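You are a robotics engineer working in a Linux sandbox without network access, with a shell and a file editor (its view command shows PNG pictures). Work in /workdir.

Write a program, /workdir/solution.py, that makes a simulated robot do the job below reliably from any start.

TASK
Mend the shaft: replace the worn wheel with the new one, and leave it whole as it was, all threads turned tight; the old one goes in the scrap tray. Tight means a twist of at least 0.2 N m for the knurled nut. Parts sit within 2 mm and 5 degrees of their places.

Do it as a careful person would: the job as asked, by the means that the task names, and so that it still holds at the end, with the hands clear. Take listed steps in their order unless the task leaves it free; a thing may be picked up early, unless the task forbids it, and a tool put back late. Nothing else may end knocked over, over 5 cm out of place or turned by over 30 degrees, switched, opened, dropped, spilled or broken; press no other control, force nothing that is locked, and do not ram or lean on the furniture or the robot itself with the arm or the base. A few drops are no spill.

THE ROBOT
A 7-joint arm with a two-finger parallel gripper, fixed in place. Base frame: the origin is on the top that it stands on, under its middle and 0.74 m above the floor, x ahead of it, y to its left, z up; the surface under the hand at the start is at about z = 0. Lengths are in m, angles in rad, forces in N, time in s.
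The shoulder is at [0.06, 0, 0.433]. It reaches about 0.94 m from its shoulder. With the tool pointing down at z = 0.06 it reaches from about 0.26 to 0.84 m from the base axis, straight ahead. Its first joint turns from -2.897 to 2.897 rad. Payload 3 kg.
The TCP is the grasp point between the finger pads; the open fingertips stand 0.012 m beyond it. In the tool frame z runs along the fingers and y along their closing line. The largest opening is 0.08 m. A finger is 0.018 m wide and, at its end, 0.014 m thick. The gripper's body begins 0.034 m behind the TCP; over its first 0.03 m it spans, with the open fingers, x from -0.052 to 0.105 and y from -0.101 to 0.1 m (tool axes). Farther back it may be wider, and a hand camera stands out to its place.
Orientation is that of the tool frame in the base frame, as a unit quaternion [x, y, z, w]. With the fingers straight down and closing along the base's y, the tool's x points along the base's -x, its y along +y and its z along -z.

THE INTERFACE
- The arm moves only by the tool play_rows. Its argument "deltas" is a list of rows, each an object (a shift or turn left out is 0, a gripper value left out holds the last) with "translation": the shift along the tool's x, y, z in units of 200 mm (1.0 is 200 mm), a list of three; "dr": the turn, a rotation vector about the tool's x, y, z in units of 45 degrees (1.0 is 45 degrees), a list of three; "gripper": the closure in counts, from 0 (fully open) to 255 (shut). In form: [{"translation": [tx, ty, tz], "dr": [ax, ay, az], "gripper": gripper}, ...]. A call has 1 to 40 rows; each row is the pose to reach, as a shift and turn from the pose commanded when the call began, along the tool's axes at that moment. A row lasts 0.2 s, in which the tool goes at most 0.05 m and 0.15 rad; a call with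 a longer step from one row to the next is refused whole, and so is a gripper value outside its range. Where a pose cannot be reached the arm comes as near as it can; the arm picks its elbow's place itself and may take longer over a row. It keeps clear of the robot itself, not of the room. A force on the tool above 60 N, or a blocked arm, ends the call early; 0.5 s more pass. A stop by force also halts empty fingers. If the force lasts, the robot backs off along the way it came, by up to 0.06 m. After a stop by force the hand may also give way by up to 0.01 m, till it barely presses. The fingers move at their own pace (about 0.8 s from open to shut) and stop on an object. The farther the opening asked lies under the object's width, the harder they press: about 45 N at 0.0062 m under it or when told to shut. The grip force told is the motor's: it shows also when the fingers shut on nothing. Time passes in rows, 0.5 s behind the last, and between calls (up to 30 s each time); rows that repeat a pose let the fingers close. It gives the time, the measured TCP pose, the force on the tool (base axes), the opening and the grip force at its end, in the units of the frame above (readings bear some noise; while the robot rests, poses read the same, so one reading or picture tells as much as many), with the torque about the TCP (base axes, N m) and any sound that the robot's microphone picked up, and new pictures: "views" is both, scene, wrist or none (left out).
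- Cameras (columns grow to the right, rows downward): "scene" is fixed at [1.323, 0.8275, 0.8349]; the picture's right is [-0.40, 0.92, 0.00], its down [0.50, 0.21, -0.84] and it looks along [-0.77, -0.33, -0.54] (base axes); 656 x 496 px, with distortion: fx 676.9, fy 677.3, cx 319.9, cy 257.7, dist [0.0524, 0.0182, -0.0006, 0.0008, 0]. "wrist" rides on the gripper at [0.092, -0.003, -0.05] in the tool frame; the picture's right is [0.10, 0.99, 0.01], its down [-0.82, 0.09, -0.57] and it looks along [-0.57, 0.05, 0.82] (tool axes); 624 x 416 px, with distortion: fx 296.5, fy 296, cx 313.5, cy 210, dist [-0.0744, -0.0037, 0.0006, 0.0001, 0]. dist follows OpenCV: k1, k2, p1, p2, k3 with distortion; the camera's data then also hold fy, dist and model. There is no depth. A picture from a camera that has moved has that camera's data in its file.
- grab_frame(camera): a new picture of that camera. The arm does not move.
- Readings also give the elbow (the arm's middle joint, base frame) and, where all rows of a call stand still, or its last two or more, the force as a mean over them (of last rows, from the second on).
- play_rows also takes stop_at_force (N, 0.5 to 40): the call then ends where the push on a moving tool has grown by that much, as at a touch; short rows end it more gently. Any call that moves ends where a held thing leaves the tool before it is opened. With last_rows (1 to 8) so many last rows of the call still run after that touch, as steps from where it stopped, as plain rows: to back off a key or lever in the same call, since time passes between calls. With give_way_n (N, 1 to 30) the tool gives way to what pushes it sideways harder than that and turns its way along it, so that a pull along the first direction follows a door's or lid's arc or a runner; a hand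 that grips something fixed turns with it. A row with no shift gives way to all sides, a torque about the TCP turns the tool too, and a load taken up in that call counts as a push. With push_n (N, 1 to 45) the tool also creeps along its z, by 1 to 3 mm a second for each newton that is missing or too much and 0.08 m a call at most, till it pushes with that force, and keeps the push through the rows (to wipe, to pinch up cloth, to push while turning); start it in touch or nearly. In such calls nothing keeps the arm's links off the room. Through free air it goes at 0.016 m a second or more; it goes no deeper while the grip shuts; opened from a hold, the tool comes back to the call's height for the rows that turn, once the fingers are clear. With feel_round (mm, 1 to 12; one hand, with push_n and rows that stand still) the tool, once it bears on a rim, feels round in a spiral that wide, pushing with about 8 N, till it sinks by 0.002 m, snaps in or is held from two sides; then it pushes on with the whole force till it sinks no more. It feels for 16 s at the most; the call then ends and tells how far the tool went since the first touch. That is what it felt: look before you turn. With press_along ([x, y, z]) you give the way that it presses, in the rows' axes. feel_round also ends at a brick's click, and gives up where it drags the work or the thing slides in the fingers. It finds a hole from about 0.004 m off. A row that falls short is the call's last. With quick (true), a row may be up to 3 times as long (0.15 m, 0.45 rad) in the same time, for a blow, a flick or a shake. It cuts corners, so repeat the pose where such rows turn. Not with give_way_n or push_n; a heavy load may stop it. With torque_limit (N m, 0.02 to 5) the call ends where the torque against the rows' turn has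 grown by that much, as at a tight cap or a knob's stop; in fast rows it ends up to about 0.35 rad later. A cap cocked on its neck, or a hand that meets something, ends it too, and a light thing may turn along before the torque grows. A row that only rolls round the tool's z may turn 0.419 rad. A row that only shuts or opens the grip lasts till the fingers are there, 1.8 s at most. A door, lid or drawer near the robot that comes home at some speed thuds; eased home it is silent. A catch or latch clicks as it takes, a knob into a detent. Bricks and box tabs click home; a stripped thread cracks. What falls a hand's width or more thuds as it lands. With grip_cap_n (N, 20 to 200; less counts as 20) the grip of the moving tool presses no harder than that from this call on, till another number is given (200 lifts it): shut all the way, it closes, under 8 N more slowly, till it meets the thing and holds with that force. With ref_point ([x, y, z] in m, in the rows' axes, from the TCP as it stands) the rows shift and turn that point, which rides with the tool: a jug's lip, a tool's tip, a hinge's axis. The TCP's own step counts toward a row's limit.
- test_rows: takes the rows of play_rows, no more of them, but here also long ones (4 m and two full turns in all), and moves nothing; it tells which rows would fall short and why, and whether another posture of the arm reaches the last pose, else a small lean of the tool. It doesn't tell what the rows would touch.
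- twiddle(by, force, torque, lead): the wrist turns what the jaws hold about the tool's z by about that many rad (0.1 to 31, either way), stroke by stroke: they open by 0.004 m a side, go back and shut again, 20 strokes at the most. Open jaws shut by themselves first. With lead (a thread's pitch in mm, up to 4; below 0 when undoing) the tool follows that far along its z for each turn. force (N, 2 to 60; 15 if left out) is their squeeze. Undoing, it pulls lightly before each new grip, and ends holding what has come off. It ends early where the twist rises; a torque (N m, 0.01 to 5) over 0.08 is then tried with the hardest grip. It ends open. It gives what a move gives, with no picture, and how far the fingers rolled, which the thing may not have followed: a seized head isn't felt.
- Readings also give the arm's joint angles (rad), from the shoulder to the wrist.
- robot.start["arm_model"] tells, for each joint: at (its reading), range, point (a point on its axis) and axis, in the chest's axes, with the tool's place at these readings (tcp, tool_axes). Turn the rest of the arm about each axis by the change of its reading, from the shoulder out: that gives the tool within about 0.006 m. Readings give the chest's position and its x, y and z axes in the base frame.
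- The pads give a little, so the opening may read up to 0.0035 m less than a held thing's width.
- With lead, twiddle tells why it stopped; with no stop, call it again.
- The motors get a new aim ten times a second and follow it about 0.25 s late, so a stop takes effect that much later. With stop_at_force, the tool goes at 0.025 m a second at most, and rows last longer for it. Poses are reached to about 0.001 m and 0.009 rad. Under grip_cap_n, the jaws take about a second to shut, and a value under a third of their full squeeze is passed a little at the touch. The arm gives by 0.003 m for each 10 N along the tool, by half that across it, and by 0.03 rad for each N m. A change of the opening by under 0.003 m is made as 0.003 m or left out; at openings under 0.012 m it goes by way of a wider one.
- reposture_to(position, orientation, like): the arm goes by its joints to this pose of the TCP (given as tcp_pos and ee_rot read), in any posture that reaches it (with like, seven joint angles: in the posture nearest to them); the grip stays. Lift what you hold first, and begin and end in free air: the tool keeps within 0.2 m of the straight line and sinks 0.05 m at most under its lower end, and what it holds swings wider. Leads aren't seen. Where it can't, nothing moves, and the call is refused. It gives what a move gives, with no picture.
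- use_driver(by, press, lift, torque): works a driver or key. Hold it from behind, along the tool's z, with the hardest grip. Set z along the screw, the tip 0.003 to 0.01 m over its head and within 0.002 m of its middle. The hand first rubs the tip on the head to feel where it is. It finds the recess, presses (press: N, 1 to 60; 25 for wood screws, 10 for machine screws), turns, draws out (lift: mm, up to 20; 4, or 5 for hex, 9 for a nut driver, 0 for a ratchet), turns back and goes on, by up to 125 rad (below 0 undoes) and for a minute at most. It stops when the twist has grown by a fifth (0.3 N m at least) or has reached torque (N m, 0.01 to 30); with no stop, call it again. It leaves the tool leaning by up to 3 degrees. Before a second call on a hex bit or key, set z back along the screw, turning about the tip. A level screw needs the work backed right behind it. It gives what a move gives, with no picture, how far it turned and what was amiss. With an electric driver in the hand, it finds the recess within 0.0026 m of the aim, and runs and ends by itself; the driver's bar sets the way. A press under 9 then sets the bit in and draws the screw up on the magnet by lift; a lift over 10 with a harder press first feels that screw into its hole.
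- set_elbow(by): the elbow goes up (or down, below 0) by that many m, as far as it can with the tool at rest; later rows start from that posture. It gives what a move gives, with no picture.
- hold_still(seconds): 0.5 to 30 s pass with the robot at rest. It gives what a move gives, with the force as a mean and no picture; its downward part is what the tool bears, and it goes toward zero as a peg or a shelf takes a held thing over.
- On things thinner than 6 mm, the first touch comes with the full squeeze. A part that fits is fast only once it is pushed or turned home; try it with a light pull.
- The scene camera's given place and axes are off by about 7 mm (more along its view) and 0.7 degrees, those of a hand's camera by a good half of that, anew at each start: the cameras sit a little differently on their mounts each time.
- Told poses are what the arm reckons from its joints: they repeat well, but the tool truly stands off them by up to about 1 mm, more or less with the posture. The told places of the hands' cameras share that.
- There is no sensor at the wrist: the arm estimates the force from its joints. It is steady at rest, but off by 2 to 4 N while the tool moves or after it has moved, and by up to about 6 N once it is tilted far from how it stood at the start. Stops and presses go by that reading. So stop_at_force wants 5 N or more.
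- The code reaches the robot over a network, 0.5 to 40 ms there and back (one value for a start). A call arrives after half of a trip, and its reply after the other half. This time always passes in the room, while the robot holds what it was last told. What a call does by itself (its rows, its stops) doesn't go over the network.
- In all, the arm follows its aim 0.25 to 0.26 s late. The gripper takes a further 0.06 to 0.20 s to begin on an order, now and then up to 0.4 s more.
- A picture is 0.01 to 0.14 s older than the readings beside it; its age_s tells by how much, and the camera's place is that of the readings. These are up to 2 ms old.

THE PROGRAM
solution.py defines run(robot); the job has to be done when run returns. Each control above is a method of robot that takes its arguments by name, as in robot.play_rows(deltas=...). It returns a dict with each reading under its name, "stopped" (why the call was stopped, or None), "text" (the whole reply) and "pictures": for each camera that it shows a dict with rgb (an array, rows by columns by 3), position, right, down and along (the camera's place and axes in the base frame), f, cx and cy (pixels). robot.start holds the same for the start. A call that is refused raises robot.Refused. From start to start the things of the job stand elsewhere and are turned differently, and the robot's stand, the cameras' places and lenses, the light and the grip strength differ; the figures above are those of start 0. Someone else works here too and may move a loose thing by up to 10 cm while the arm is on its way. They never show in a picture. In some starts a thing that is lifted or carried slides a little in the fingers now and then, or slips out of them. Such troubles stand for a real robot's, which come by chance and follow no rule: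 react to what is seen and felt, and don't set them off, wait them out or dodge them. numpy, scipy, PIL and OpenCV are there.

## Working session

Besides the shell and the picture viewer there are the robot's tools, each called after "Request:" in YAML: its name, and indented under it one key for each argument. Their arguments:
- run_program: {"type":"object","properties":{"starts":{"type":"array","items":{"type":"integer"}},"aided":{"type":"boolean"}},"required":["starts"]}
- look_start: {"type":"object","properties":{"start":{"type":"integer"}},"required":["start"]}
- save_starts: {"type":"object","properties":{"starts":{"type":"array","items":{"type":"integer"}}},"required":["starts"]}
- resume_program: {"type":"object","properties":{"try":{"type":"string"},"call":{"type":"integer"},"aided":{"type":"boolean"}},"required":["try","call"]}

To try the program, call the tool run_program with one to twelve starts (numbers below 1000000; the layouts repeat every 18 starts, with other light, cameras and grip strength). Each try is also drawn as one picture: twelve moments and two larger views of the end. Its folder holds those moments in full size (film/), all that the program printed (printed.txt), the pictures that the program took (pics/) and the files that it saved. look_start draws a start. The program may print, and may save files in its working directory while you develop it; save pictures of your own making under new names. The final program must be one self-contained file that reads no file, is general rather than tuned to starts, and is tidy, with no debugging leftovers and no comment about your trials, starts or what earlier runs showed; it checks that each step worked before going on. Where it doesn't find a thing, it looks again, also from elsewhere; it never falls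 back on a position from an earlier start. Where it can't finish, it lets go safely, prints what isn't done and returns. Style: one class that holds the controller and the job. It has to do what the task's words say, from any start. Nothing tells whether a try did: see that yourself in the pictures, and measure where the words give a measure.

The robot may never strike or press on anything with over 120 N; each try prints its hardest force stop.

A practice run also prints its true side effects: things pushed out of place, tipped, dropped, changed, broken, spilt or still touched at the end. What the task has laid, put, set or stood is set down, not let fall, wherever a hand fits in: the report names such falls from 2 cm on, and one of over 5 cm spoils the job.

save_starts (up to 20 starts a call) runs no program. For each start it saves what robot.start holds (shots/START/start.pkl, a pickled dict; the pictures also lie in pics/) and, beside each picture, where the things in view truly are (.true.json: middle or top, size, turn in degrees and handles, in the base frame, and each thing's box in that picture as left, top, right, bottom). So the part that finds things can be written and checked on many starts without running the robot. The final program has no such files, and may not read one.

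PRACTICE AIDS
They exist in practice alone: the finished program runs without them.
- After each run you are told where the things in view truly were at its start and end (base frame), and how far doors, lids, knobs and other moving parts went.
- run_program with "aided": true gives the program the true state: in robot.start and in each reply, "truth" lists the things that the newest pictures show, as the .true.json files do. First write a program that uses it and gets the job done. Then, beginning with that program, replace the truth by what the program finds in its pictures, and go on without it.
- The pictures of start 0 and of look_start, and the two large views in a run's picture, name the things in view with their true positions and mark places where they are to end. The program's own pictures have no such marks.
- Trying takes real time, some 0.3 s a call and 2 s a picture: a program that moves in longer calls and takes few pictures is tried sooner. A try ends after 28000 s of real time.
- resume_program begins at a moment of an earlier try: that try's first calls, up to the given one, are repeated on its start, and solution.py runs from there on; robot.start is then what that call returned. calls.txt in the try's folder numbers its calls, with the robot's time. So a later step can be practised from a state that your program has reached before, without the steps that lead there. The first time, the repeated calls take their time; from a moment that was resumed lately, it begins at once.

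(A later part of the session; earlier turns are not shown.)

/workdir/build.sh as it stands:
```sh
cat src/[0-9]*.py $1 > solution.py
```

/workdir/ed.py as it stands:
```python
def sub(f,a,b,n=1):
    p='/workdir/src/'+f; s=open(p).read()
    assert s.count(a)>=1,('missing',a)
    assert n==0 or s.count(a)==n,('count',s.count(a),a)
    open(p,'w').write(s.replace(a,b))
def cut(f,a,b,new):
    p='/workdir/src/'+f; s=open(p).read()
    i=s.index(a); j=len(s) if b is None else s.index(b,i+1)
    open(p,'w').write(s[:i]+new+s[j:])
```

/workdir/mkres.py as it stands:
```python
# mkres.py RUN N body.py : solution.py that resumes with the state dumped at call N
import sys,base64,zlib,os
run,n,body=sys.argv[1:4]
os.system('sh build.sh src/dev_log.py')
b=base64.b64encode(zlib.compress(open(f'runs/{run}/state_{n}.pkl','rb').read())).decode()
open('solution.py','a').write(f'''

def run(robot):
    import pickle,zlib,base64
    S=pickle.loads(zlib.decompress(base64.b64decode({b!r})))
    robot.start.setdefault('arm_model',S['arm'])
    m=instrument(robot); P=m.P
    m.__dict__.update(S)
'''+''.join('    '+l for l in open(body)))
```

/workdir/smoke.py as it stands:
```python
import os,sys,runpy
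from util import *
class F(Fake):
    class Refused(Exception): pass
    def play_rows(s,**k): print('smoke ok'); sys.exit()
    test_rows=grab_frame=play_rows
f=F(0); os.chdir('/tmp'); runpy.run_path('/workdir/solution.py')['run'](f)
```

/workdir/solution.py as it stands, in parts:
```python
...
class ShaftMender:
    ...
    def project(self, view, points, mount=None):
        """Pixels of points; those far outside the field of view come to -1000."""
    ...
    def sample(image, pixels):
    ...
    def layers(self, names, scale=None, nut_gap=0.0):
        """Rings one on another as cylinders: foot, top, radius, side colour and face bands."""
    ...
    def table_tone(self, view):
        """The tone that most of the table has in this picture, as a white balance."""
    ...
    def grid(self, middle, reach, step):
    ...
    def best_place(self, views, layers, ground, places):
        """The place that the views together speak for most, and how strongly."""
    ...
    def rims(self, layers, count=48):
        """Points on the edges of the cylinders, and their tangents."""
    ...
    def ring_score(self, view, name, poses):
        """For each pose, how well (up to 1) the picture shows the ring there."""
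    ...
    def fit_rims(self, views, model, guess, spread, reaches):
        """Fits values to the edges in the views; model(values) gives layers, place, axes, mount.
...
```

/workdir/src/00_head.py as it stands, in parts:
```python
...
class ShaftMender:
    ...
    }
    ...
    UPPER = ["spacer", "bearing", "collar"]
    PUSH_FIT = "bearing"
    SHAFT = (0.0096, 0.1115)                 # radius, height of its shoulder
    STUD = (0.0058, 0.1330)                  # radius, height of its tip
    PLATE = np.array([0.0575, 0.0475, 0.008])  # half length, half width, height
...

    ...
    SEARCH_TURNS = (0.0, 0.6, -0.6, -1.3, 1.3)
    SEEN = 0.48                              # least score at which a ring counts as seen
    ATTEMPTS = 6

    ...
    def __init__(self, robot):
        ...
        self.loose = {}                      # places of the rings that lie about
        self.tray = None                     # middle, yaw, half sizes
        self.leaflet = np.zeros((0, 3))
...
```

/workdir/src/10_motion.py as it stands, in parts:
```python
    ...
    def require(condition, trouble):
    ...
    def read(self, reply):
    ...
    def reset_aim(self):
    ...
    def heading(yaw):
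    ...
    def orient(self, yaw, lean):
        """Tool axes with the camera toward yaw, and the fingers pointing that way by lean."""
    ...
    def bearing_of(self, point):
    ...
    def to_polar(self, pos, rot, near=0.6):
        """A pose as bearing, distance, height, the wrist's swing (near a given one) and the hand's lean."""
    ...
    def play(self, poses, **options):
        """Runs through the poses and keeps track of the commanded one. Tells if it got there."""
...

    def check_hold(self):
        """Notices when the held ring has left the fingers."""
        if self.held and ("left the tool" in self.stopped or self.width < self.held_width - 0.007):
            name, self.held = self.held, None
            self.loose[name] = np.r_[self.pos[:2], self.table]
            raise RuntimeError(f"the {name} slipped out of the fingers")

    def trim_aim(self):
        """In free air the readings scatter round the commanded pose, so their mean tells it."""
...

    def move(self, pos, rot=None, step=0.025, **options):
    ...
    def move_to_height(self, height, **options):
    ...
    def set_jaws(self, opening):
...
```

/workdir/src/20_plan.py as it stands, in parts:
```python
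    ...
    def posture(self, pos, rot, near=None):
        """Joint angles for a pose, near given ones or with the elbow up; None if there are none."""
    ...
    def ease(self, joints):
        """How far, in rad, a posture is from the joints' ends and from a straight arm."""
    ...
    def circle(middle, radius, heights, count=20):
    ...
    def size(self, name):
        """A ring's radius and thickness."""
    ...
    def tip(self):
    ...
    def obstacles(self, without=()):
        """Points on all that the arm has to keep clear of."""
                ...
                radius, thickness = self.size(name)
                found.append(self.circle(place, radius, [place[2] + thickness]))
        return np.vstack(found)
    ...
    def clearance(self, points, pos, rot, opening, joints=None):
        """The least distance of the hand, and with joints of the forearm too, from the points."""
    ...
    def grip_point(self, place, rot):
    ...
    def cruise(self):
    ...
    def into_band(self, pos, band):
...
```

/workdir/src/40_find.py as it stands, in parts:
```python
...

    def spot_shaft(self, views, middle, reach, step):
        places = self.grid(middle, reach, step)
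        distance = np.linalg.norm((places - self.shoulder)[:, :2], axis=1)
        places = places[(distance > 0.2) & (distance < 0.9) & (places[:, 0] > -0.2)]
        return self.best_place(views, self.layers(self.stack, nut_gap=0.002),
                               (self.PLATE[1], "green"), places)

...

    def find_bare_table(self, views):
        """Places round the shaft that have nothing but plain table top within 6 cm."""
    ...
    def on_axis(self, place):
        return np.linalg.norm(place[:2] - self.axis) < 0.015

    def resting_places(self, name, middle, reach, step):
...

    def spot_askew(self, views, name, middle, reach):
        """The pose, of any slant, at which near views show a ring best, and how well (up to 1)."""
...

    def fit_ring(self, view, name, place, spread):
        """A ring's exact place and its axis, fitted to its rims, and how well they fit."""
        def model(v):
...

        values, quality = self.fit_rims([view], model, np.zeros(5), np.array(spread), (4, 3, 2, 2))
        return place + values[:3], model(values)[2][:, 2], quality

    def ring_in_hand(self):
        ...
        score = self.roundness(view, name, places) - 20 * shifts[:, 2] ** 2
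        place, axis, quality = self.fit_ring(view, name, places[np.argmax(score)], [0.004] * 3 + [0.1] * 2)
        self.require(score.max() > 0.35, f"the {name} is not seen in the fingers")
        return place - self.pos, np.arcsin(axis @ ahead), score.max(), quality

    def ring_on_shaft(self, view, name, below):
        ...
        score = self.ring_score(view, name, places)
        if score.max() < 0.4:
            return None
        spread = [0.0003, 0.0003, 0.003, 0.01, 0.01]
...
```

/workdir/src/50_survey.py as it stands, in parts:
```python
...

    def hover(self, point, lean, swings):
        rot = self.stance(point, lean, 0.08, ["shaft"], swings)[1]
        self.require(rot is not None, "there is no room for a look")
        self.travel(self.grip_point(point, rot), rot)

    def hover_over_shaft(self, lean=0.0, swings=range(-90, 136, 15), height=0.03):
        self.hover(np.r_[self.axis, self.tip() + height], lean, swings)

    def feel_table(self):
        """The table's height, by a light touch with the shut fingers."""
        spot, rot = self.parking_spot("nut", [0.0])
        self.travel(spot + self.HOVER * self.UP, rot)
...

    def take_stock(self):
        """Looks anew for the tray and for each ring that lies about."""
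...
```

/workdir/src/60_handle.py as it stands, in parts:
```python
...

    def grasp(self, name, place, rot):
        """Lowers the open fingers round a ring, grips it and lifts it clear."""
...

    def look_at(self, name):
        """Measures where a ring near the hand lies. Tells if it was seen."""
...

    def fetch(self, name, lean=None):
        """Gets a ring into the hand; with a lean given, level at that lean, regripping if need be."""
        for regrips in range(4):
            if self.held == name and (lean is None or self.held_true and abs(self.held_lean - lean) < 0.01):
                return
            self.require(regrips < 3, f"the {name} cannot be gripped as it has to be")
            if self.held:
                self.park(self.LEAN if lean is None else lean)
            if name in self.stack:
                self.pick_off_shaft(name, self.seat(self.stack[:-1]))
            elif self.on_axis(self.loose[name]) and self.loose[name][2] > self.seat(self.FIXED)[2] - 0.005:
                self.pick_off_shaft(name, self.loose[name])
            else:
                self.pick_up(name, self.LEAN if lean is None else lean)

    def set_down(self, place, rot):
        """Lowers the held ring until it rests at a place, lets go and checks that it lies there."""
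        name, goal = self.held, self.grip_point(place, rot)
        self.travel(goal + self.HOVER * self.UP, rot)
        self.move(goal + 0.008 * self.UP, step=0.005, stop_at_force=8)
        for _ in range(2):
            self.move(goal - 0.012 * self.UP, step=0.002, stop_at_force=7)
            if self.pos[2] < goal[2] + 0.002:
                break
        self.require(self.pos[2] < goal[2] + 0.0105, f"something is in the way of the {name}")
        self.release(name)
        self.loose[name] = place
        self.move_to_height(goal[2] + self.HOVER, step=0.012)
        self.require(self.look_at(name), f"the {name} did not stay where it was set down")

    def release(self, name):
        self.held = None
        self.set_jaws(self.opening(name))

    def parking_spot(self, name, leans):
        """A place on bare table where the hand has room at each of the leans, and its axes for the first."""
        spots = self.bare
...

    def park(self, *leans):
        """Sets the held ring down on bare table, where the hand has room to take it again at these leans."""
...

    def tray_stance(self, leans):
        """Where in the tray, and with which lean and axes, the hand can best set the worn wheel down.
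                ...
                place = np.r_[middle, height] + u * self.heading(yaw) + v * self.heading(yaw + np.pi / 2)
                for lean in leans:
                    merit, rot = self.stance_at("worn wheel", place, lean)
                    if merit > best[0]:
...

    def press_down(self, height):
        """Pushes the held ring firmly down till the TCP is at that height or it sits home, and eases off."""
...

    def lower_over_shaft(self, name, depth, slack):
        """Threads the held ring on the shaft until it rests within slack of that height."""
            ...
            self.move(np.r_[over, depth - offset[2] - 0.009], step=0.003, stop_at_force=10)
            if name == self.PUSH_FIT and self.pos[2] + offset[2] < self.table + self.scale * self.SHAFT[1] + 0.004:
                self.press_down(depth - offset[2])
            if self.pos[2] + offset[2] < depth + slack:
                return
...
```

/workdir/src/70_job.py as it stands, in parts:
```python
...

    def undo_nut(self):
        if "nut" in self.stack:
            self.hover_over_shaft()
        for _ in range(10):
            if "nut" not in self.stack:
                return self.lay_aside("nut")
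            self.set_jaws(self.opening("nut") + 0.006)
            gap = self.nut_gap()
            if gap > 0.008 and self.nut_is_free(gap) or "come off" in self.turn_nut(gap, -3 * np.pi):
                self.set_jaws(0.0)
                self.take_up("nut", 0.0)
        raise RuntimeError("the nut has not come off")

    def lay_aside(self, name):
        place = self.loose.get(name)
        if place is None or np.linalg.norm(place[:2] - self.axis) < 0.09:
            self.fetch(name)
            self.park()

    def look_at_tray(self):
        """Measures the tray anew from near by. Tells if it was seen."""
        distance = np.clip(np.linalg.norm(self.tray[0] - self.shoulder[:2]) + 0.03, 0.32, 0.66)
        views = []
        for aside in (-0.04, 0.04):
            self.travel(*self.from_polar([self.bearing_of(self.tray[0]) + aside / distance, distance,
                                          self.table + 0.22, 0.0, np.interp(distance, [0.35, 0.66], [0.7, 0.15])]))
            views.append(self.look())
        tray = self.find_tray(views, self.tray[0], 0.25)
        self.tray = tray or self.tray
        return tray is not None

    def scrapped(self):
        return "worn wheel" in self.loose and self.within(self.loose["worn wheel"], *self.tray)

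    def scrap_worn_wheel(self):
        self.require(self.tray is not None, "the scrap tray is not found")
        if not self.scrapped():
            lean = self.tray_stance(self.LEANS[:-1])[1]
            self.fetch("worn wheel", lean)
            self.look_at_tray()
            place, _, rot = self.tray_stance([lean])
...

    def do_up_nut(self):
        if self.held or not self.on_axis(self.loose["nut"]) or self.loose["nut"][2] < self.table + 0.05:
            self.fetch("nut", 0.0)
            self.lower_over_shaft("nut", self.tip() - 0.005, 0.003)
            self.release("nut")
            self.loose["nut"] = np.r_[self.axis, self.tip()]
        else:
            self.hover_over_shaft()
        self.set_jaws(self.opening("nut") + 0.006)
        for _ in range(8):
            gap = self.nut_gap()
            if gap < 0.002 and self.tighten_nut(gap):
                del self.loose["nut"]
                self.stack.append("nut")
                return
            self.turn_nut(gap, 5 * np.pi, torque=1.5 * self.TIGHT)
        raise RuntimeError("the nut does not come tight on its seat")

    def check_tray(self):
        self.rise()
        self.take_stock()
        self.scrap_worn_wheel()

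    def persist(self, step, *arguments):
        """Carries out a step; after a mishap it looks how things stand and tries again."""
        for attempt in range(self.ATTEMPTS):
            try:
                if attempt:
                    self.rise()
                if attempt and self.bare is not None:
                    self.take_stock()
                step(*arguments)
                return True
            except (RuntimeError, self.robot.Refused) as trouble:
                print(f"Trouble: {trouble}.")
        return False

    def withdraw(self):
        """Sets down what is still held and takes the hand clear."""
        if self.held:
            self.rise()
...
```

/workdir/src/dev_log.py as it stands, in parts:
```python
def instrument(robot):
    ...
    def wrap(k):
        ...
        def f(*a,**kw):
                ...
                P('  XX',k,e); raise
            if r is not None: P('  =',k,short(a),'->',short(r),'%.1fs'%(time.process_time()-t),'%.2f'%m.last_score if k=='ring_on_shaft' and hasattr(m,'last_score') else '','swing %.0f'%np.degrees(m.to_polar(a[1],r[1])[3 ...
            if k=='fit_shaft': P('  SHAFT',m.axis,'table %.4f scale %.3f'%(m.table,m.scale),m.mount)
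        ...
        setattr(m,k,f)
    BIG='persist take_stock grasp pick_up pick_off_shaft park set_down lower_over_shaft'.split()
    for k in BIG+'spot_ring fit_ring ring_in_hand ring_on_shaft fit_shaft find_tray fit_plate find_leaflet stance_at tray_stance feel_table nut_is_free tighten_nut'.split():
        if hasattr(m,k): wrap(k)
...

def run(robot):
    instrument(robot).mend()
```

```bash
cd /workdir && cat > b1.py <<'E'
name='bearing'
def tr():
    m.look(); return m.T.get('ball bearing')[1:]
def go(dz,tw=0):
    a=m.rot.T@m.UP; n=3
    m.read(robot.play_rows(deltas=[{'translation':(a*dz/.2).tolist(),'dr':(a*tw*k/n/(np.pi/4)).tolist()} for k in (1,2,3)]))
def grip(lean,z):
    m.reset_aim(); m.rise()
    place=np.r_[m.axis,z]
    rot=m.stance_at(name,place,lean)[1]; g=m.grip_point(place,rot)
    m.travel(np.r_[g[:2],m.cruise()],rot); m.set_jaws(m.opening(name))
    m.move(g,step=.005,stop_at_force=10); m.set_jaws(0); print('grip',lean,m.width,m.force,tr())
grip(0.0,.087)
for k in range(2): go(0,.3); print('twist',m.force,m.torque,m.width)
go(.005); print('pull',m.pos[2],m.force,m.torque)
for k in range(6): go(.001,-.3); print('twist+pull',m.pos[2],m.force,m.torque,m.width)
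z=tr(); print(z)
m.set_jaws(.06)
grip(m.LEAN,z[0][0])
for k in range(9):
    go(.002); print(k,m.pos,m.force,m.width,tr() if k%3==2 else '',m.stopped[:40])
    if m.stopped: break
m.set_jaws(.06)
E
python3 mkres.py 023_start17 106 b1.py
```

```text
(no output)
```

Request:
resume_program:
  try: "023_start17"
  call: 106
  aided: true

```text
start 17: the program ran to its end; ended at 349 s after 38 calls; force stops 0; side effects: the hand isn't clear of gs bearing; picture: runs/026_start17/film.png
truly, at the start (base frame, m): belt pulley middle [0.444, 0.042, 0.035], turned -166.0 degrees; brass spacer middle [0.444, 0.042, 0.049], turned -166.0 degrees; new wheel middle [0.429, -0.049, 0.003], turned 170.0 degrees; brass spacer middle [0.444, 0.042, 0.08], turned -166.0 degrees; ball bearing middle [0.444, 0.042, 0.093], turned -166.0 degrees; end collar middle [0.444, 0.042, 0.104], turned -166.0 degrees; knurled nut middle [0.444, 0.042, 0.119], turned 66.0 degrees; worn wheel middle [0.444, 0.042, 0.065], turned -166.0 degrees; scrap tray top [0.255, -0.069, -0.002], turned -162.0 degrees; leaflet middle [0.591, -0.23, 0.13], turned -164.0 degrees; scrap tray middle [0.255, -0.069, 0.007], turned -162.0 degrees
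truly, at the end (base frame, m): belt pulley middle [0.443, 0.042, 0.035], turned -166.0 degrees; new wheel middle [0.429, -0.049, 0.003], turned 170.0 degrees; brass spacer middle [0.443, 0.042, 0.08], turned -166.0 degrees; ball bearing middle [0.444, 0.042, 0.102], turned 139.0 degrees; end collar middle [0.613, 0.051, 0.0], turned 163.0 degrees; knurled nut middle [0.554, 0.191, 0.001], turned 57.0 degrees; worn wheel middle [0.443, 0.042, 0.065], turned -166.0 degrees; scrap tray top [0.255, -0.069, -0.002], turned -162.0 degrees; scrap tray middle [0.255, -0.069, 0.007], turned -162.0 degrees; leaflet middle [0.591, -0.23, 0.13], turned -164.0 degrees
grip 0.0 0.0394 [0.9 2.2 0.6] ([0.087, 0.099], 0)
twist [0.6 1.8 0.3] [-0.28 -0.2  -0.15] 0.0394
twist [ 0.7 -0.3 -0.8] [ 0.06 -0.13 -0.19] 0.0394
pull 0.1011 [  4.9   0.6 -15.4] [-0.03 -0.21 -0.02]
twist+pull 0.103 [  1.   -1.8 -11.9] [-0.09  0.04  0.01] 0.0388
twist+pull 0.1048 [  0.5   0.2 -13.2] [-0.17 -0.08  0.03] 0.0388
twist+pull 0.106 [-3.8  4.  -9.9] [-0.06 -0.26  0.12] 0.0388
twist+pull 0.1073 [-3.7  6.1 -9.4] [-0.28 -0.49  0.02] 0.0388
twist+pull 0.1085 [-2.8  3.1 -9.2] [ 0.04 -0.12  0.12] 0.0388
twist+pull 0.1094 [  0.    4.4 -10.4] [-0.01 -0.21  0.09] 0.0388
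([0.094, 0.106], 0)
grip 0.7853981633974483 0.0394 [-1.5  1.4  0.3] ([0.094, 0.106], 1)
0 [0.4457 0.0425 0.1115] [-0.7  1.5 -3.3] 0.0394  
1 [0.4457 0.0425 0.1115] [  1.5   1.9 -10.5] 0.0394  
2 [0.4456 0.0425 0.1117] [  3.1   1.8 -17. ] 0.0394 ([0.094, 0.106], 1) 
3 [0.4451 0.0424 0.1138] [  3.8   2.4 -21.2] 0.0394  
4 [0.4447 0.0423 0.1161] [  3.6   2.6 -20.6] 0.0391  
5 [0.4443 0.0422 0.1179] [  3.4   2.5 -19.2] 0.0388 ([0.095, 0.107], 0) 
6 [0.4441 0.0424 0.1193] [  3.7   1.7 -22.5] 0.0384  
7 [0.4441 0.0422 0.1206] [  2.7   3.5 -22.9] 0.0384  
8 [0.4459 0.0427 0.1294] [-1.1  2.  -0.7] 0.0109 ([0.095, 0.109], 3) stopped in row 3: the held thing left th
```

```bash
cd /workdir
cp -r src src_bak1 && python3 - <<'E'
from ed import *
# head
sub('00_head.py','''    PUSH_FIT = "bearing"
''','''    PUSH_FIT = "bearing"
    TURNED = ("nut", PUSH_FIT)               # these are held with the hand upright
''')
sub('00_head.py','''    SEEN = 0.48                              # least score at which a ring counts as seen
''','''    SEEN, SURE = 0.48, 0.66                  # scores at which a ring counts as seen, and as beyond doubt
''')
sub('00_head.py','''        self.tray = None  ''','''        self.askew = {}                      # yaw and tilt of those that may not lie flat
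        self.tray = None  ''')
sub('00_head.py','ATTEMPTS = 6','ATTEMPTS = 8')
# motion
cut('10_motion.py','    def check_hold','    def trim_aim','''    def check_hold(self):
        """Notices when the held ring has left the fingers, and opens them lest they shut on the shaft."""
        name = self.held
        if name and ("left the tool" in self.stopped or self.width < self.held_width - 0.007):
            self.release(np.r_[self.pos[:2], self.table])
            raise RuntimeError(f"the {name} slipped out of the fingers")

''')
sub('20_plan.py','''                found.append(self.circle(place, radius, [place[2] + thickness]))''','''                top = thickness / 2 + radius if name in self.askew else thickness
                found.append(self.circle(place, radius, [place[2] + top]))''')
# find
sub('40_find.py','''        return np.linalg.norm(place[:2] - self.axis) < 0.015
''','''        return np.linalg.norm(place[..., :2] - self.axis, axis=-1) < 0.015

    def on_shaft(self, name):
        place = self.loose.get(name, self.seat([]))
        return name in self.stack or self.on_axis(place) and place[2] > self.seat(self.FIXED)[2] - 0.005
''')
sub('40_find.py','''> 0.06]


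''','''> 0.06]

''')
sub('40_find.py','''    def find_bare_table(''','''    def sees_tray(self):
        """Tells if a look from near by shows red all over where the tray is taken to be."""
        view, (middle, yaw, half) = self.look(), self.tray
        points = self.grid(middle, half.max(), 0.004) + self.TRAY_RIM * self.UP
        points = points[self.within(points, middle, yaw, half - 0.008) & self.open_to_view(view, points)]
        if len(points) < 20:
            return False
        tones = self.sample(view["tones"], self.project(view, points[None]))[0] - self.table_tone(view)
        self.last_score = np.mean(tones[:, 1] > 0.25), len(points)
        return np.mean(tones[:, 1] > 0.25) > 0.9

    def find_bare_table(''')
cut('40_find.py','    def spot_askew','    def fit_ring','''    def best_pose(self, views, name, poses):
        """The pose near the given ones at which the views show a ring best, and how well (up to 1)."""
        chance, scatter = np.random.default_rng(0), np.array([0.002, 0.002, 0.003, 0.2, 0.12])
        for share in (1.0, 1.0, 0.7, 0.5, 0.3, 0.2):
            tries = np.repeat(poses, 12, axis=0)
            poses = np.vstack([poses, tries + share * scatter * chance.normal(size=tries.shape)])
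            threaded = self.on_axis(poses)
            poses[:, 2] = np.maximum(poses[:, 2], np.where(threaded, self.seat(self.stack)[2], self.table))
            tops = poses[:, :3] + self.size(name)[1] * self.UP
            seen = [threaded | self.open_to_view(view, tops) for view in views]
            score = sum(self.ring_score(view, name, poses) * shown for view, shown in zip(views, seen))
            score /= np.maximum(np.sum(seen, axis=0), 1.4)
            poses = poses[np.argsort(-score)[:100]]
        return poses[0], score.max()

    def spot_askew(self, views, name, middle):
        """The pose, of any slant, at which near views show a ring best: round a middle or on the shaft."""
        places, score = self.ring_map(views, name, middle, 0.06, 0.003, self.SLANTS)
        best = zip(*np.unravel_index(np.argsort(-score, axis=None)[:150], score.shape))
        groups = [[np.r_[self.tilted(name, places[[at]], self.SLANTS[k])[0, :3], self.SLANTS[k]] for k, at in best]]
        if np.linalg.norm(middle[:2] - self.axis) < 0.06:
            heights = np.arange(self.seat(self.stack)[2], self.tip() + 0.003, 0.002)
            groups.append([np.r_[self.axis, z, yaw, 0.0] for z in heights for yaw in np.radians([0, 45, 90, 135])])
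        return max((self.best_pose(views, name, np.array(poses)) for poses in groups), key=lambda entry: entry[1])

''')
sub('40_find.py','''        """A ring's exact place and its axis, fitted to its rims, and how well they fit."""''','''        """A ring's exact place and its axis, fitted to its rims."""''')
sub('40_find.py','''        values, quality = self.fit_rims([view], model, np.zeros(5), np.array(spread), (4, 3, 2, 2))
        return place + values[:3], model(values)[2][:, 2], quality''','''        values = self.fit_rims([view], model, np.zeros(5), np.array(spread), (4, 3, 2, 2))[0]
        return place + values[:3], model(values)[2][:, 2]''')
sub('40_find.py','place, axis, quality = self.fit_ring','self.last_score = score.max()\n        place, axis = self.fit_ring')
sub('40_find.py',', score.max(), quality','')
sub('40_find.py','''        if score.max() < 0.4:
''','''        self.last_score = score.max()
        if score.max() < 0.4:
''')
# survey
cut('50_survey.py','    def hover(','    def feel_table','''    def hover(self, point, lean, swings):
        """Holds the hand over a point. Tells if there was room for that."""
        merit, rot = self.stance(point, lean, 0.08, ["shaft"], swings)
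        if merit > 0.5:
            self.travel(self.grip_point(point, rot), rot)
        return merit > 0.5

    def hover_over_shaft(self, lean=0.0, swings=range(-90, 136, 15), height=0.03):
        self.require(self.hover(np.r_[self.axis, self.tip() + height], lean, swings), "there is no room for a look")

''')
cut('50_survey.py','    def take_stock',None,'''    def inspect(self, name, place):
        """A ring's most likely pose round a place, as seen from three sides, and its score."""
        heights = (self.tip() + self.HOVER, self.table + self.LEAFLET_HEIGHT + 0.02)
        points = [self.into_band(np.r_[place[:2], height], (0.3, 0.72)) for height in heights]
        views = [self.look() for swings in self.SIDES if any(self.hover(point, 0.0, swings) for point in points)]
        return self.spot_askew(views, name, place) if views else (None, 0.0)

    def search(self, name, views, middle, finds):
        """Seeks a ring in views from above, then from near by, adding to the finds. Tells if it is sure."""
        for around, reach in ((self.loose[name], 0.009), (middle, 0.51)):
            place, score = self.spot_ring(views, name, around, reach, 0.003)
            if score > self.SURE:
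                self.loose[name] = place
                self.askew.pop(name, None)
                return True
        places, hints = self.ring_map(views, name, middle, 0.51, 0.003, self.SLANTS[:10])
        hints = hints.max(0) * self.in_range(places)
        for _ in range(4):
            for place, _, _ in finds:
                hints[np.linalg.norm((places - place)[:, :2], axis=1) < 0.05] = 0
            if finds and hints.max() < 0.3:
                break
            place = places[np.argmax(hints)] if finds else self.loose[name]
            finds.append((place, *self.inspect(name, place)))
            _, pose, score = max(finds, key=lambda entry: entry[2])
            if score > self.SEEN:
                self.loose[name], self.askew[name] = pose[:3], pose[3:]
            if score > self.SURE:
                return True
        return False

    def take_stock(self):
        """Looks anew for the tray, for bare table and for each ring that lies about."""
        self.set_jaws(0.08)
        missing, tray = {name: [] for name in self.loose}, None
        for turn in self.SEARCH_TURNS:
            views, middle = self.overview(self.axis, turn)
            tray = tray or self.find_tray(views, middle, 0.55)
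            self.tray = tray or self.tray
            if turn == 0:
                self.bare = self.find_bare_table(views)
            missing = {name: finds for name, finds in missing.items() if not self.search(name, views, middle, finds)}
            if tray and not missing:
                return
''')
sub('40_find.py','''    def spot_shaft(self, views, middle, reach, step):
        places = self.grid(middle, reach, step)
        distance = np.linalg.norm((places - self.shoulder)[:, :2], axis=1)
        places = places[(distance > 0.2) & (distance < 0.9) & (places[:, 0] > -0.2)]
        return self.best_place(views, self.layers(self.stack, nut_gap=0.002),
                               (self.PLATE[1], "green"), places)''','''    def in_range(self, places):
        distance = np.linalg.norm((places - self.shoulder)[:, :2], axis=1)
        return (distance > 0.15) & (distance < 0.9) & (places[:, 0] > -0.2)

    def spot_shaft(self, views, middle, reach, step):
        places = self.grid(middle, reach, step)
        return self.best_place(views, self.layers(self.stack, nut_gap=0.002),
                               (self.PLATE[1], "green"), places[self.in_range(places)])''')
# handling
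cut('60_handle.py','    def grasp(','    def look_at(','''    def lean_for(self, name):
        """The hand's lean at which a ring is held on the shaft."""
        return 0.0 if name in self.TURNED else self.LEAN

    def grasp(self, name, place, rot):
        """Lowers the open fingers round a ring, grips it and lifts it clear."""
        goal = self.grip_point(place, rot)
        self.move([goal[0], goal[1], self.aim_pos[2] - 0.005], rot)
        self.move(goal, step=0.005, stop_at_force=10)
        self.require(self.pos[2] < goal[2] + 0.007, f"the hand does not get down to the {name}")
        self.set_jaws(0.0)
        if not self.grips(name):
            self.set_jaws(self.opening(name))
            raise RuntimeError(f"the fingers missed the {name}")
        self.take_up(name, np.arcsin(rot[2, 0]))

    def take_up(self, name, lean):
        self.held, self.held_width, self.held_lean, self.held_true = name, self.width, lean, True
        self.loose.pop(name, None)
        self.askew.pop(name, None)
        if name in self.stack:
            self.stack.remove(name)
        self.lift_clear()

    def wring(self, height):
        """Works the held push fit along the shaft till the TCP is that high; twisting it eases its way."""
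        count = 12 * int(abs(height - self.aim_pos[2]) / 0.004 + 1)
        start, poses = self.aim_pos - self.seat([]), []
        for k in range(1, count + 1):
            turn = Rotation.from_euler("z", 0.14 * (abs((k + 9) % 12 - 6) - 3)).as_matrix()
            lift = (height - self.aim_pos[2]) * k / count
            poses.append((self.seat([]) + turn @ start + lift * self.UP, turn @ self.aim_rot))
        self.play(poses, stop_at_force=35)

    def lift_clear(self):
        """Feels the way up: right off the shaft, or else a little. A ring that is stuck is let go."""
        at_shaft = self.on_axis(self.pos)
        height = self.cruise() if at_shaft else min(self.pos[2] + 0.03, self.cruise())
        if self.pos[2] > height - 0.003:
            return
        eased = self.table + self.scale * self.SHAFT[1] + 0.02
        if at_shaft and self.held == self.PUSH_FIT and self.pos[2] < eased:
            self.wring(eased)
        self.move(self.pos + 0.003 * self.UP)
        for _ in range(4):
            if self.move_to_height(height, step=0.005, stop_at_force=25):
                return
            self.move(self.pos - 0.002 * self.UP)
        if self.held:
            self.release(self.pos - self.grip_point(np.zeros(3), self.rot))
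        raise RuntimeError("the hand does not come up")

    def pick_off_shaft(self, name):
        place = self.seat(self.stack[:-1]) if name in self.stack else self.loose[name]
        rot = self.stance_at(name, place, self.lean_for(name))[1]
        self.require(rot is not None, "there is no room for the hand at the shaft")
        self.travel(np.r_[self.grip_point(place, rot)[:2], self.cruise()], rot)
        self.set_jaws(self.opening(name))
        self.grasp(name, place, rot)

    def approach(self, name, place, leans, swings=SWINGS):
        """Holds the open fingers over a loose ring, with the first of the leans if there is room for it."""
        merit, rot = self.stance(place, leans[0], self.opening(name), [name], swings)
        if merit < 0.6:
            finer = np.add.outer(swings, [-5, 0, 5]).ravel()
            merit, rot = max((self.stance(place, lean, self.opening(name), [name], finer) for lean in leans),
                             key=lambda entry: entry[0])
        self.require(rot is not None, f"there is no room for the hand at the {name}")
        self.travel(self.grip_point(place, rot) + self.HOVER * self.UP, rot)
        self.set_jaws(self.opening(name))
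        return rot

    def pick_up(self, name, lean):
        """Picks up a ring that lies flat from where a last look shows it, with this lean if there is room."""
        for _ in range(4):
            place = self.loose[name]
            rot = self.approach(name, place, [lean, *self.LEANS])
            self.require(self.look_at(name), f"the {name} is not where it was")
            if np.linalg.norm(self.loose[name] - place) < 0.008:
                flat = self.loose[name][2] < self.table + self.PLATE[2] - 0.002
                self.grasp(name, self.loose[name], rot)
                self.held_true = flat
                return
        raise RuntimeError(f"the {name} does not stay in one place")

    def pick_up_askew(self, name):
        """Picks up a ring that leans or stands on edge, by the two ends of its level diameter."""
        yaw, tilt = self.askew[name]
        place = self.loose[name] - 0.007 * np.sin(tilt) ** 2 * self.UP
        if abs(np.sin(tilt)) > 0.4:
            swings = np.degrees(yaw - self.bearing_of(place)) % 180 + np.array([-180, 0])
            rot = self.approach(name, place, self.LEANS[[0, 1, 3, 4]], swings)
        else:
            rot = self.approach(name, place, self.LEANS)
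        self.grasp(name, place, rot)
        level = self.held_lean + tilt * np.round(self.heading(yaw) @ np.cross(self.UP, rot[:, 1]))
        self.held_lean = level - np.pi * np.round((level - self.LEAN / 2) / np.pi)
        self.held_true = False

''')
cut('60_handle.py','    def fetch(','    def parking_spot','''    def fetch(self, name, lean=None):
        """Gets a ring into the hand; with a lean given, level at that lean, regripping if need be."""
        for _ in range(3):
            if self.on_shaft(name):
                self.pick_off_shaft(name)
            elif name in self.askew:
                self.pick_up_askew(name)
            else:
                self.pick_up(name, lean or 0.0)
            if lean is None or self.held_true and abs(self.held_lean - lean) < 0.01:
                return
            self.park(lean)
        raise RuntimeError(f"the {name} cannot be gripped as it has to be")

    def set_down(self, place, rot):
        """Lowers the held ring until it rests at a place, lets go and checks that it lies there."""
        name, goal = self.held, self.grip_point(place, rot)
        self.travel(goal + self.HOVER * self.UP, rot)
        self.move(goal + 0.008 * self.UP, step=0.005, stop_at_force=8)
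        for _ in range(2):
            self.move(goal - 0.012 * self.UP, step=0.002, stop_at_force=7)
            if self.pos[2] < goal[2] + 0.002:
                break
        self.require(self.pos[2] < goal[2] + (0.009 if self.held_true else 0.02),
                     f"something is in the way of the {name}")
        self.release(place)
        self.move_to_height(goal[2] + self.HOVER, step=0.012)
        self.require(self.look_at(name), f"the {name} did not stay where it was set down")

    def release(self, place):
        """Lets go of the held ring, which is then taken to be at that place."""
        name, self.held = self.held, None
        self.loose[name] = place
        self.set_jaws(self.opening(name))

''')
cut('60_handle.py','    def park(','    def tray_stance','''    def park(self, lean=None):
        """Sets the held ring down on bare table, where the hand has room to take it again at that lean."""
        leans = [np.clip(self.held_lean, 0, self.LEAN), self.lean_for(self.held) if lean is None else lean]
        spot, rot = self.parking_spot(self.held, leans)
        self.bare = self.bare[np.linalg.norm(self.bare - spot, axis=1) > 0.03]
        self.set_down(spot, rot)

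''')
cut('60_handle.py','    def press_down','    def lower_over_shaft','')
sub('60_handle.py','''            if name == self.PUSH_FIT and self.pos[2] + offset[2] < self.table + self.scale * self.SHAFT[1] + 0.004:
                self.press_down(depth - offset[2])
''','''            entered = depth + 0.002 < self.pos[2] + offset[2] < self.table + self.scale * self.SHAFT[1] + 0.004
            if name == self.PUSH_FIT and entered:
                self.wring(depth - offset[2] - 0.003)
                self.move_to_height(self.pos[2])
''')
# job
cut('70_job.py','    def undo_nut','    def do_up_nut','''    def undo_nut(self):
        if self.on_shaft("nut"):
            self.hover_over_shaft()
        for _ in range(10):
            if not self.on_shaft("nut"):
                return self.lay_aside("nut")
            self.set_jaws(self.opening("nut") + 0.006)
            gap = self.nut_gap()
            if gap > 0.008 and self.nut_is_free(gap) or "come off" in self.turn_nut(gap, -3 * np.pi):
                self.set_jaws(0.0)
                self.take_up("nut", 0.0)
        raise RuntimeError("the nut has not come off")

    def lay_aside(self, name):
        """Sees to it that a ring lies flat on the table, well away from the shaft."""
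        near = np.linalg.norm(self.loose.get(name, self.axis)[:2] - self.axis) < 0.09
        if not self.held and (near or name in self.askew):
            self.fetch(name)
        if self.held:
            self.park()

    def press_home(self, name):
        """Presses on a ring's face with the fingertips, one on either side of the shaft."""
        self.set_jaws(2 * self.SHAFT[0] + 0.008)
        self.move(self.seat(self.stack + [name]) + 0.002 * self.UP, step=0.004, stop_at_force=35)
        self.move_to_height(self.pos[2] + 0.002)
        self.lift_clear()

    def seated(self, name):
        """Tells if a ring on the shaft is seen to lie on its seat; the push fit is pressed home first."""
        self.hover_over_shaft()
        if name == self.PUSH_FIT:
            self.press_home(name)
        gap = self.ring_on_shaft(self.look(), name, self.stack)
        return gap is not None and gap < 0.0021

    def fit(self, name):
        seat = self.seat(self.stack)
        if not (self.on_shaft(name) and self.seated(name)):
            self.fetch(name, self.lean_for(name))
            self.lower_over_shaft(name, seat[2], 0.005)
            self.release(seat)
            self.lift_clear()
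            self.require(self.seated(name), f"the {name} is not on its seat")
        self.count_as_fitted(name)

    def count_as_fitted(self, name):
        del self.loose[name]
        self.stack.append(name)

''')
cut('70_job.py','    def do_up_nut','def run(','''    def do_up_nut(self):
        if self.on_shaft("nut") and self.loose["nut"][2] < self.tip() - 0.008:
            self.hover_over_shaft()
        else:
            self.undo_nut()
            self.fetch("nut", 0.0)
            self.lower_over_shaft("nut", self.tip() - 0.005, 0.003)
            self.release(np.r_[self.axis, self.tip()])
        self.set_jaws(self.opening("nut") + 0.006)
        for _ in range(8):
            gap = self.nut_gap()
            if gap < 0.002 and self.tighten_nut(gap):
                return self.count_as_fitted("nut")
            self.turn_nut(gap, 5 * np.pi, torque=1.5 * self.TIGHT)
        raise RuntimeError("the nut does not come tight on its seat")

    def scrap_worn_wheel(self):
        self.require(self.tray is not None, "the scrap tray is not found")
        place, lean, rot = self.tray_stance()
        self.fetch("worn wheel", lean)
        self.travel(self.grip_point(place, rot) + self.HOVER * self.UP, rot)
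        self.require(self.sees_tray(), "the scrap tray is not where it was")
        self.set_down(place, rot)
        self.require(self.within(self.loose["worn wheel"], *self.tray), "the worn wheel is not in the tray")

    def withdraw(self):
        """Sets down what is still held and takes the hand clear."""
        if not self.held and self.width < 0.04:
            self.set_jaws(0.05)
        if self.bare is not None:
            self.lift_clear()
        if self.held:
            self.held_true = False
            self.park()
        self.rise(0.25)

    def persist(self, step, *arguments):
        """Carries out a step; after a mishap it looks how things stand and tries again."""
        for attempt in range(self.ATTEMPTS):
            try:
                if attempt:
                    self.withdraw()
                if attempt and self.bare is not None:
                    self.take_stock()
                step(*arguments)
                return True
            except (RuntimeError, self.robot.Refused) as trouble:
                print(f"Trouble: {trouble}.")
        return False

    def mend(self):
        steps = [("find the parts", self.survey), ("take the nut off", self.undo_nut)]
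        steps += [(f"take the {name} off", self.lay_aside, name) for name in self.UPPER[::-1] + ["worn wheel"]]
        steps += [(f"fit the {name}", self.fit, name) for name in ["new wheel"] + self.UPPER]
        steps += [("turn the nut tight", self.do_up_nut), ("scrap the worn wheel", self.scrap_worn_wheel)]
        while steps and self.persist(*steps[0][1:]):
            steps.pop(0)
        self.persist(self.withdraw)
        print("Not done: " + "; ".join(step[0] for step in steps) + "." if steps else "The shaft is mended.")


''')
sub('70_job.py','''                return self.count_as_fitted("nut")''','''                self.count_as_fitted("nut")
                return self.lift_clear()''')
sub('60_handle.py','def tray_stance(self, leans):','def tray_stance(self):')
sub('60_handle.py','''                for lean in leans:
                    merit, rot = self.stance_at("worn''','''                for lean in self.LEANS[:-1]:
                    merit, rot = self.stance_at("worn''')
sub('dev_log.py',"""'%.2f'%m.last_score if k=='ring_on_shaft' and hasattr(m,'last_score') else ''""","""'score %s'%np.round(m.last_score,2) if k in('ring_on_shaft','ring_in_hand','sees_tray') and hasattr(m,'last_score') else ''""")
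sub('dev_log.py',"pick_up pick_off_shaft","pick_up pick_up_askew wring press_home pick_off_shaft")
sub('dev_log.py',"spot_ring fit_ring","spot_ring best_pose inspect sees_tray fit_ring")
E
cat > build.sh <<'E'
if [ -n "$1" ]; then cat src/[0-9]*.py $1 > solution.py; else cat src/[0-9]*.py | grep -v "self.last_score" > solution.py; fi
E
sh build.sh src/dev_log.py && python3 smoke.py; cat t_st.py; grep -n "def \|^class" util.py
```

```text
smoke ok
from util import *
import time
for s in range(18):
    m=world(s); m.stack=m.FIXED[:]; t=time.time()
    try: p,l,r=m.tray_stance(m.LEANS[:-1]); tr='%.2f lean %.0f sw %.0f off %.0f z %.0f'%(m.stance_at('worn wheel',p,l)[0],np.degrees(l),np.degrees(m.to_polar(p,r)[3]),1e3*np.linalg.norm(p[:2]-m.tray[0]),1e3*(p[2]-m.table))
    except RuntimeError as e: tr='NONE'
    print(s,'shaft %.2f'%m.stance_at('worn wheel',m.seat(m.FIXED),m.LEAN)[0],'wheel',np.round([m.stance_at('new wheel',m.loose['new wheel'],l)[0] for l in m.LEANS],2),'tray',tr,m.tray[0],'%.1fs'%(time.time()-t))
5:def proj(c,P):
14:def start(s): return pickle.load(open(f'shots/{s}/start.pkl','rb'))
15:def truth(s):
25:def ortho(c,centre,half,res,z,yaw=0):
30:def layout(s):
34:class Fake:
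35:    def __init__(s,k): s.start=start(k if k<80 else k%18)
36:def world(s):
49:def load(f):
52:def pics(run,cam='wrist'): return [load(f) for f in sorted(glob.glob(f'runs/{run}/pics/*_{cam}.png'))]
```

```bash
cd /workdir && python3 - <<'E'
from ed import *
sub('70_job.py','''        self.move_to_height(self.pos[2] + 0.002)
        self.lift_clear()''','''        self.lift_clear()''')
E
sh build.sh src/dev_log.py; cat > t_st2.py <<'E'
from util import *
for s in range(18):
    m=world(s); m.stack=m.FIXED+['worn wheel','spacer']; p=m.seat(m.stack)
    me,r=m.stance_at('bearing',p,0.0); sw=m.to_polar(p,r)[3]; O=m.obstacles(['shaft'])
    f=lambda a,z: m.clearance(O,np.r_[p[:2],z],m.orient(m.bearing_of(p)+np.pi+a,0),.06)
    e=[m.ease(m.posture(m.grip_point(p,r),m.orient(m.bearing_of(p)+np.pi+sw+d,0))) for d in(-.42,.42)]
    hv=[m.stance(np.r_[m.axis,m.tip()+h],l,.08,['shaft'],S)[0] for l,S,h in[(0,m.SIDES[0],.03),(0,m.SIDES[0],.12),(0,m.SIDES[1],.03),(0,m.SIDES[1],.12),(0,m.SIDES[2],.03),(m.LEAN,m.SWINGS,.03)]]
    print(s,'%.2f sw %.0f'%(me,np.degrees(sw)),'clear any swing %.3f'%min(f(a,p[2]+.014) for a in np.arange(0,6.3,.2)),np.round(e,2),'hover min %.2f'%min(hv))
E
python3 t_st2.py
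```

```text
0 2.77 sw -0 clear any swing 0.073 [0.56 0.56] hover min 2.69
1 2.78 sw -0 clear any swing 0.106 [0.62 0.62] hover min 2.70
2 2.52 sw -0 clear any swing 0.080 [0.46 0.46] hover min 2.13
3 2.73 sw -0 clear any swing 0.078 [0.5 0.5] hover min 2.33
4 2.79 sw -0 clear any swing 0.116 [0.64 0.64] hover min 2.70
5 2.01 sw -0 clear any swing 0.095 [0.37 0.37] hover min 1.58
6 2.80 sw -0 clear any swing 0.100 [0.7 0.7] hover min 2.72
7 2.80 sw -0 clear any swing 0.069 [0.69 0.69] hover min 2.72
8 2.65 sw 15 clear any swing 0.037 [0.48 0.48] hover min 2.26
9 2.60 sw -0 clear any swing 0.080 [0.47 0.47] hover min 2.15
10 2.77 sw -0 clear any swing 0.092 [0.6 0.6] hover min 2.69
11 2.41 sw -0 clear any swing 0.108 [0.44 0.44] hover min 1.99
12 1.24 sw -0 clear any swing 0.080 [0.23 0.23] hover min 0.78
13 2.82 sw -0 clear any swing 0.118 [0.76 0.76] hover min 2.74
14 1.33 sw -0 clear any swing 0.080 [0.25 0.25] hover min 0.89
15 2.77 sw -0 clear any swing 0.102 [0.57 0.57] hover min 2.69
16 2.76 sw -0 clear any swing 0.100 [0.53 0.53] hover min 2.44
17 1.86 sw -0 clear any swing 0.079 [0.34 0.34] hover min 1.42
```

Request:
run_program:
  starts: [17,7,1,9]
  aided: true

```text
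start 17: the program ran to its end; ended at 835 s after 329 calls; force stops 0; side effects: none; picture: runs/027_start17/film.png
truly, at the start (base frame, m): belt pulley middle [0.444, 0.042, 0.035], turned -166.0 degrees; brass spacer middle [0.444, 0.042, 0.049], turned -166.0 degrees; new wheel middle [0.429, -0.049, 0.003], turned 170.0 degrees; brass spacer middle [0.444, 0.042, 0.08], turned -166.0 degrees; ball bearing middle [0.444, 0.042, 0.093], turned -166.0 degrees; end collar middle [0.444, 0.042, 0.104], turned -166.0 degrees; knurled nut middle [0.444, 0.042, 0.119], turned 66.0 degrees; worn wheel middle [0.444, 0.042, 0.065], turned -166.0 degrees; scrap tray top [0.255, -0.069, -0.002], turned -162.0 degrees; leaflet middle [0.591, -0.23, 0.13], turned -164.0 degrees; scrap tray middle [0.255, -0.069, 0.007], turned -162.0 degrees
truly, at the end (base frame, m): belt pulley middle [0.444, 0.042, 0.035], turned -166.0 degrees; new wheel middle [0.444, 0.042, 0.065], turned -175.0 degrees; brass spacer middle [0.444, 0.042, 0.08], turned -165.0 degrees; ball bearing middle [0.444, 0.042, 0.093], turned -162.0 degrees; end collar middle [0.443, 0.042, 0.105], turned 173.0 degrees; knurled nut middle [0.444, 0.042, 0.118], turned 102.0 degrees; worn wheel middle [0.256, -0.066, 0.007], turned 154.0 degrees; scrap tray top [0.255, -0.069, -0.002], turned -162.0 degrees; scrap tray middle [0.255, -0.069, 0.007], turned -162.0 degrees; leaflet middle [0.591, -0.23, 0.13], turned -164.0 degrees
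The shaft is mended.

start 7: the program ran to its end; ended at 898 s after 367 calls; force stops 0; side effects: none; picture: runs/027_start7/film.png
truly, at the start (base frame, m): belt pulley middle [0.599, 0.494, 0.037], turned 47.0 degrees; brass spacer middle [0.599, 0.494, 0.051], turned 47.0 degrees; new wheel middle [0.677, 0.388, 0.006], turned -84.0 degrees; brass spacer middle [0.599, 0.494, 0.081], turned 47.0 degrees; ball bearing middle [0.599, 0.494, 0.093], turned 47.0 degrees; end collar middle [0.599, 0.494, 0.104], turned 47.0 degrees; knurled nut middle [0.599, 0.494, 0.119], turned -28.0 degrees; worn wheel middle [0.599, 0.494, 0.066], turned 47.0 degrees; scrap tray top [0.663, 0.603, 0.001], turned -40.0 degrees; leaflet middle [0.376, 0.642, 0.136], turned 44.0 degrees
truly, at the end (base frame, m): belt pulley middle [0.599, 0.494, 0.037], turned 47.0 degrees; brass spacer middle [0.599, 0.494, 0.051], turned 47.0 degrees; new wheel middle [0.599, 0.494, 0.066], turned -59.0 degrees; brass spacer middle [0.6, 0.494, 0.081], turned 46.0 degrees; ball bearing middle [0.599, 0.494, 0.093], turned 56.0 degrees; end collar middle [0.599, 0.494, 0.104], turned -121.0 degrees; knurled nut middle [0.599, 0.494, 0.118], turned -71.0 degrees; worn wheel middle [0.625, 0.607, 0.009], turned -64.0 degrees; scrap tray top [0.664, 0.603, 0.001], turned -40.0 degrees; scrap tray middle [0.664, 0.603, 0.01], turned -40.0 degrees; leaflet middle [0.376, 0.642, 0.136], turned 44.0 degrees
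Trouble: the collar slipped out of the fingers.
Trouble: the bearing slipped out of the fingers.
The shaft is mended.

start 1: the program ran to its end; ended at 1084 s after 549 calls; force stops 0; side effects: none; picture: runs/027_start1/film.png
truly, at the start (base frame, m): belt pulley middle [0.481, 0.228, 0.039], turned 14.0 degrees; brass spacer middle [0.481, 0.228, 0.053], turned 14.0 degrees; new wheel middle [0.727, 0.256, 0.006], turned 160.0 degrees; brass spacer middle [0.481, 0.228, 0.085], turned 14.0 degrees; ball bearing middle [0.481, 0.228, 0.098], turned 14.0 degrees; end collar middle [0.481, 0.228, 0.109], turned 14.0 degrees; knurled nut middle [0.481, 0.228, 0.124], turned 126.0 degrees; worn wheel middle [0.481, 0.228, 0.069], turned 14.0 degrees; scrap tray top [0.671, 0.358, 0.001], turned 11.0 degrees; leaflet middle [0.42, 0.499, 0.134], turned 17.0 degrees
truly, at the end (base frame, m): belt pulley middle [0.482, 0.228, 0.039], turned 14.0 degrees; new wheel middle [0.481, 0.228, 0.069], turned -93.0 degrees; brass spacer middle [0.482, 0.228, 0.085], turned 14.0 degrees; ball bearing middle [0.481, 0.228, 0.098], turned -5.0 degrees; end collar middle [0.482, 0.228, 0.109], turned 29.0 degrees; knurled nut middle [0.481, 0.228, 0.123], turned -158.0 degrees; worn wheel middle [0.67, 0.357, 0.01], turned -14.0 degrees; scrap tray top [0.672, 0.359, 0.001], turned 11.0 degrees; scrap tray middle [0.672, 0.359, 0.012], turned 11.0 degrees; leaflet middle [0.42, 0.499, 0.134], turned 17.0 degrees
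Trouble: the new wheel is not where it was.
Trouble: the bearing slipped out of the fingers.
Trouble: the worn wheel slipped out of the fingers.
The shaft is mended.

start 9: the program ran to its end; ended at 909 s after 402 calls; force stops 0; side effects: none; picture: runs/027_start9/film.png
truly, at the start (base frame, m): belt pulley middle [0.488, 0.023, 0.034], turned -178.0 degrees; brass spacer middle [0.488, 0.023, 0.049], turned -178.0 degrees; new wheel middle [0.417, 0.155, 0.002], turned 11.0 degrees; brass spacer middle [0.488, 0.023, 0.08], turned -178.0 degrees; ball bearing middle [0.488, 0.023, 0.093], turned -178.0 degrees; end collar middle [0.488, 0.023, 0.104], turned -178.0 degrees; knurled nut middle [0.488, 0.023, 0.118], turned -178.0 degrees; worn wheel middle [0.488, 0.023, 0.064], turned -178.0 degrees; scrap tray top [0.309, 0.007, -0.003], turned -6.0 degrees
truly, at the end (base frame, m): belt pulley middle [0.488, 0.024, 0.034], turned -178.0 degrees; brass spacer middle [0.488, 0.023, 0.049], turned -178.0 degrees; new wheel middle [0.488, 0.023, 0.064], turned -25.0 degrees; brass spacer middle [0.488, 0.023, 0.08], turned 122.0 degrees; ball bearing middle [0.488, 0.023, 0.093], turned -164.0 degrees; end collar middle [0.488, 0.023, 0.104], turned 166.0 degrees; knurled nut middle [0.488, 0.023, 0.118], turned -171.0 degrees; worn wheel middle [0.312, 0.009, 0.006], turned 136.0 degrees; scrap tray top [0.31, 0.007, -0.003], turned -6.0 degrees; scrap tray middle [0.31, 0.007, 0.007], turned -6.0 degrees; leaflet middle [0.588, -0.205, 0.12], turned -176.0 degrees
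Trouble: the bearing slipped out of the fingers.
Trouble: the collar slipped out of the fingers.
The shaft is mended.
```

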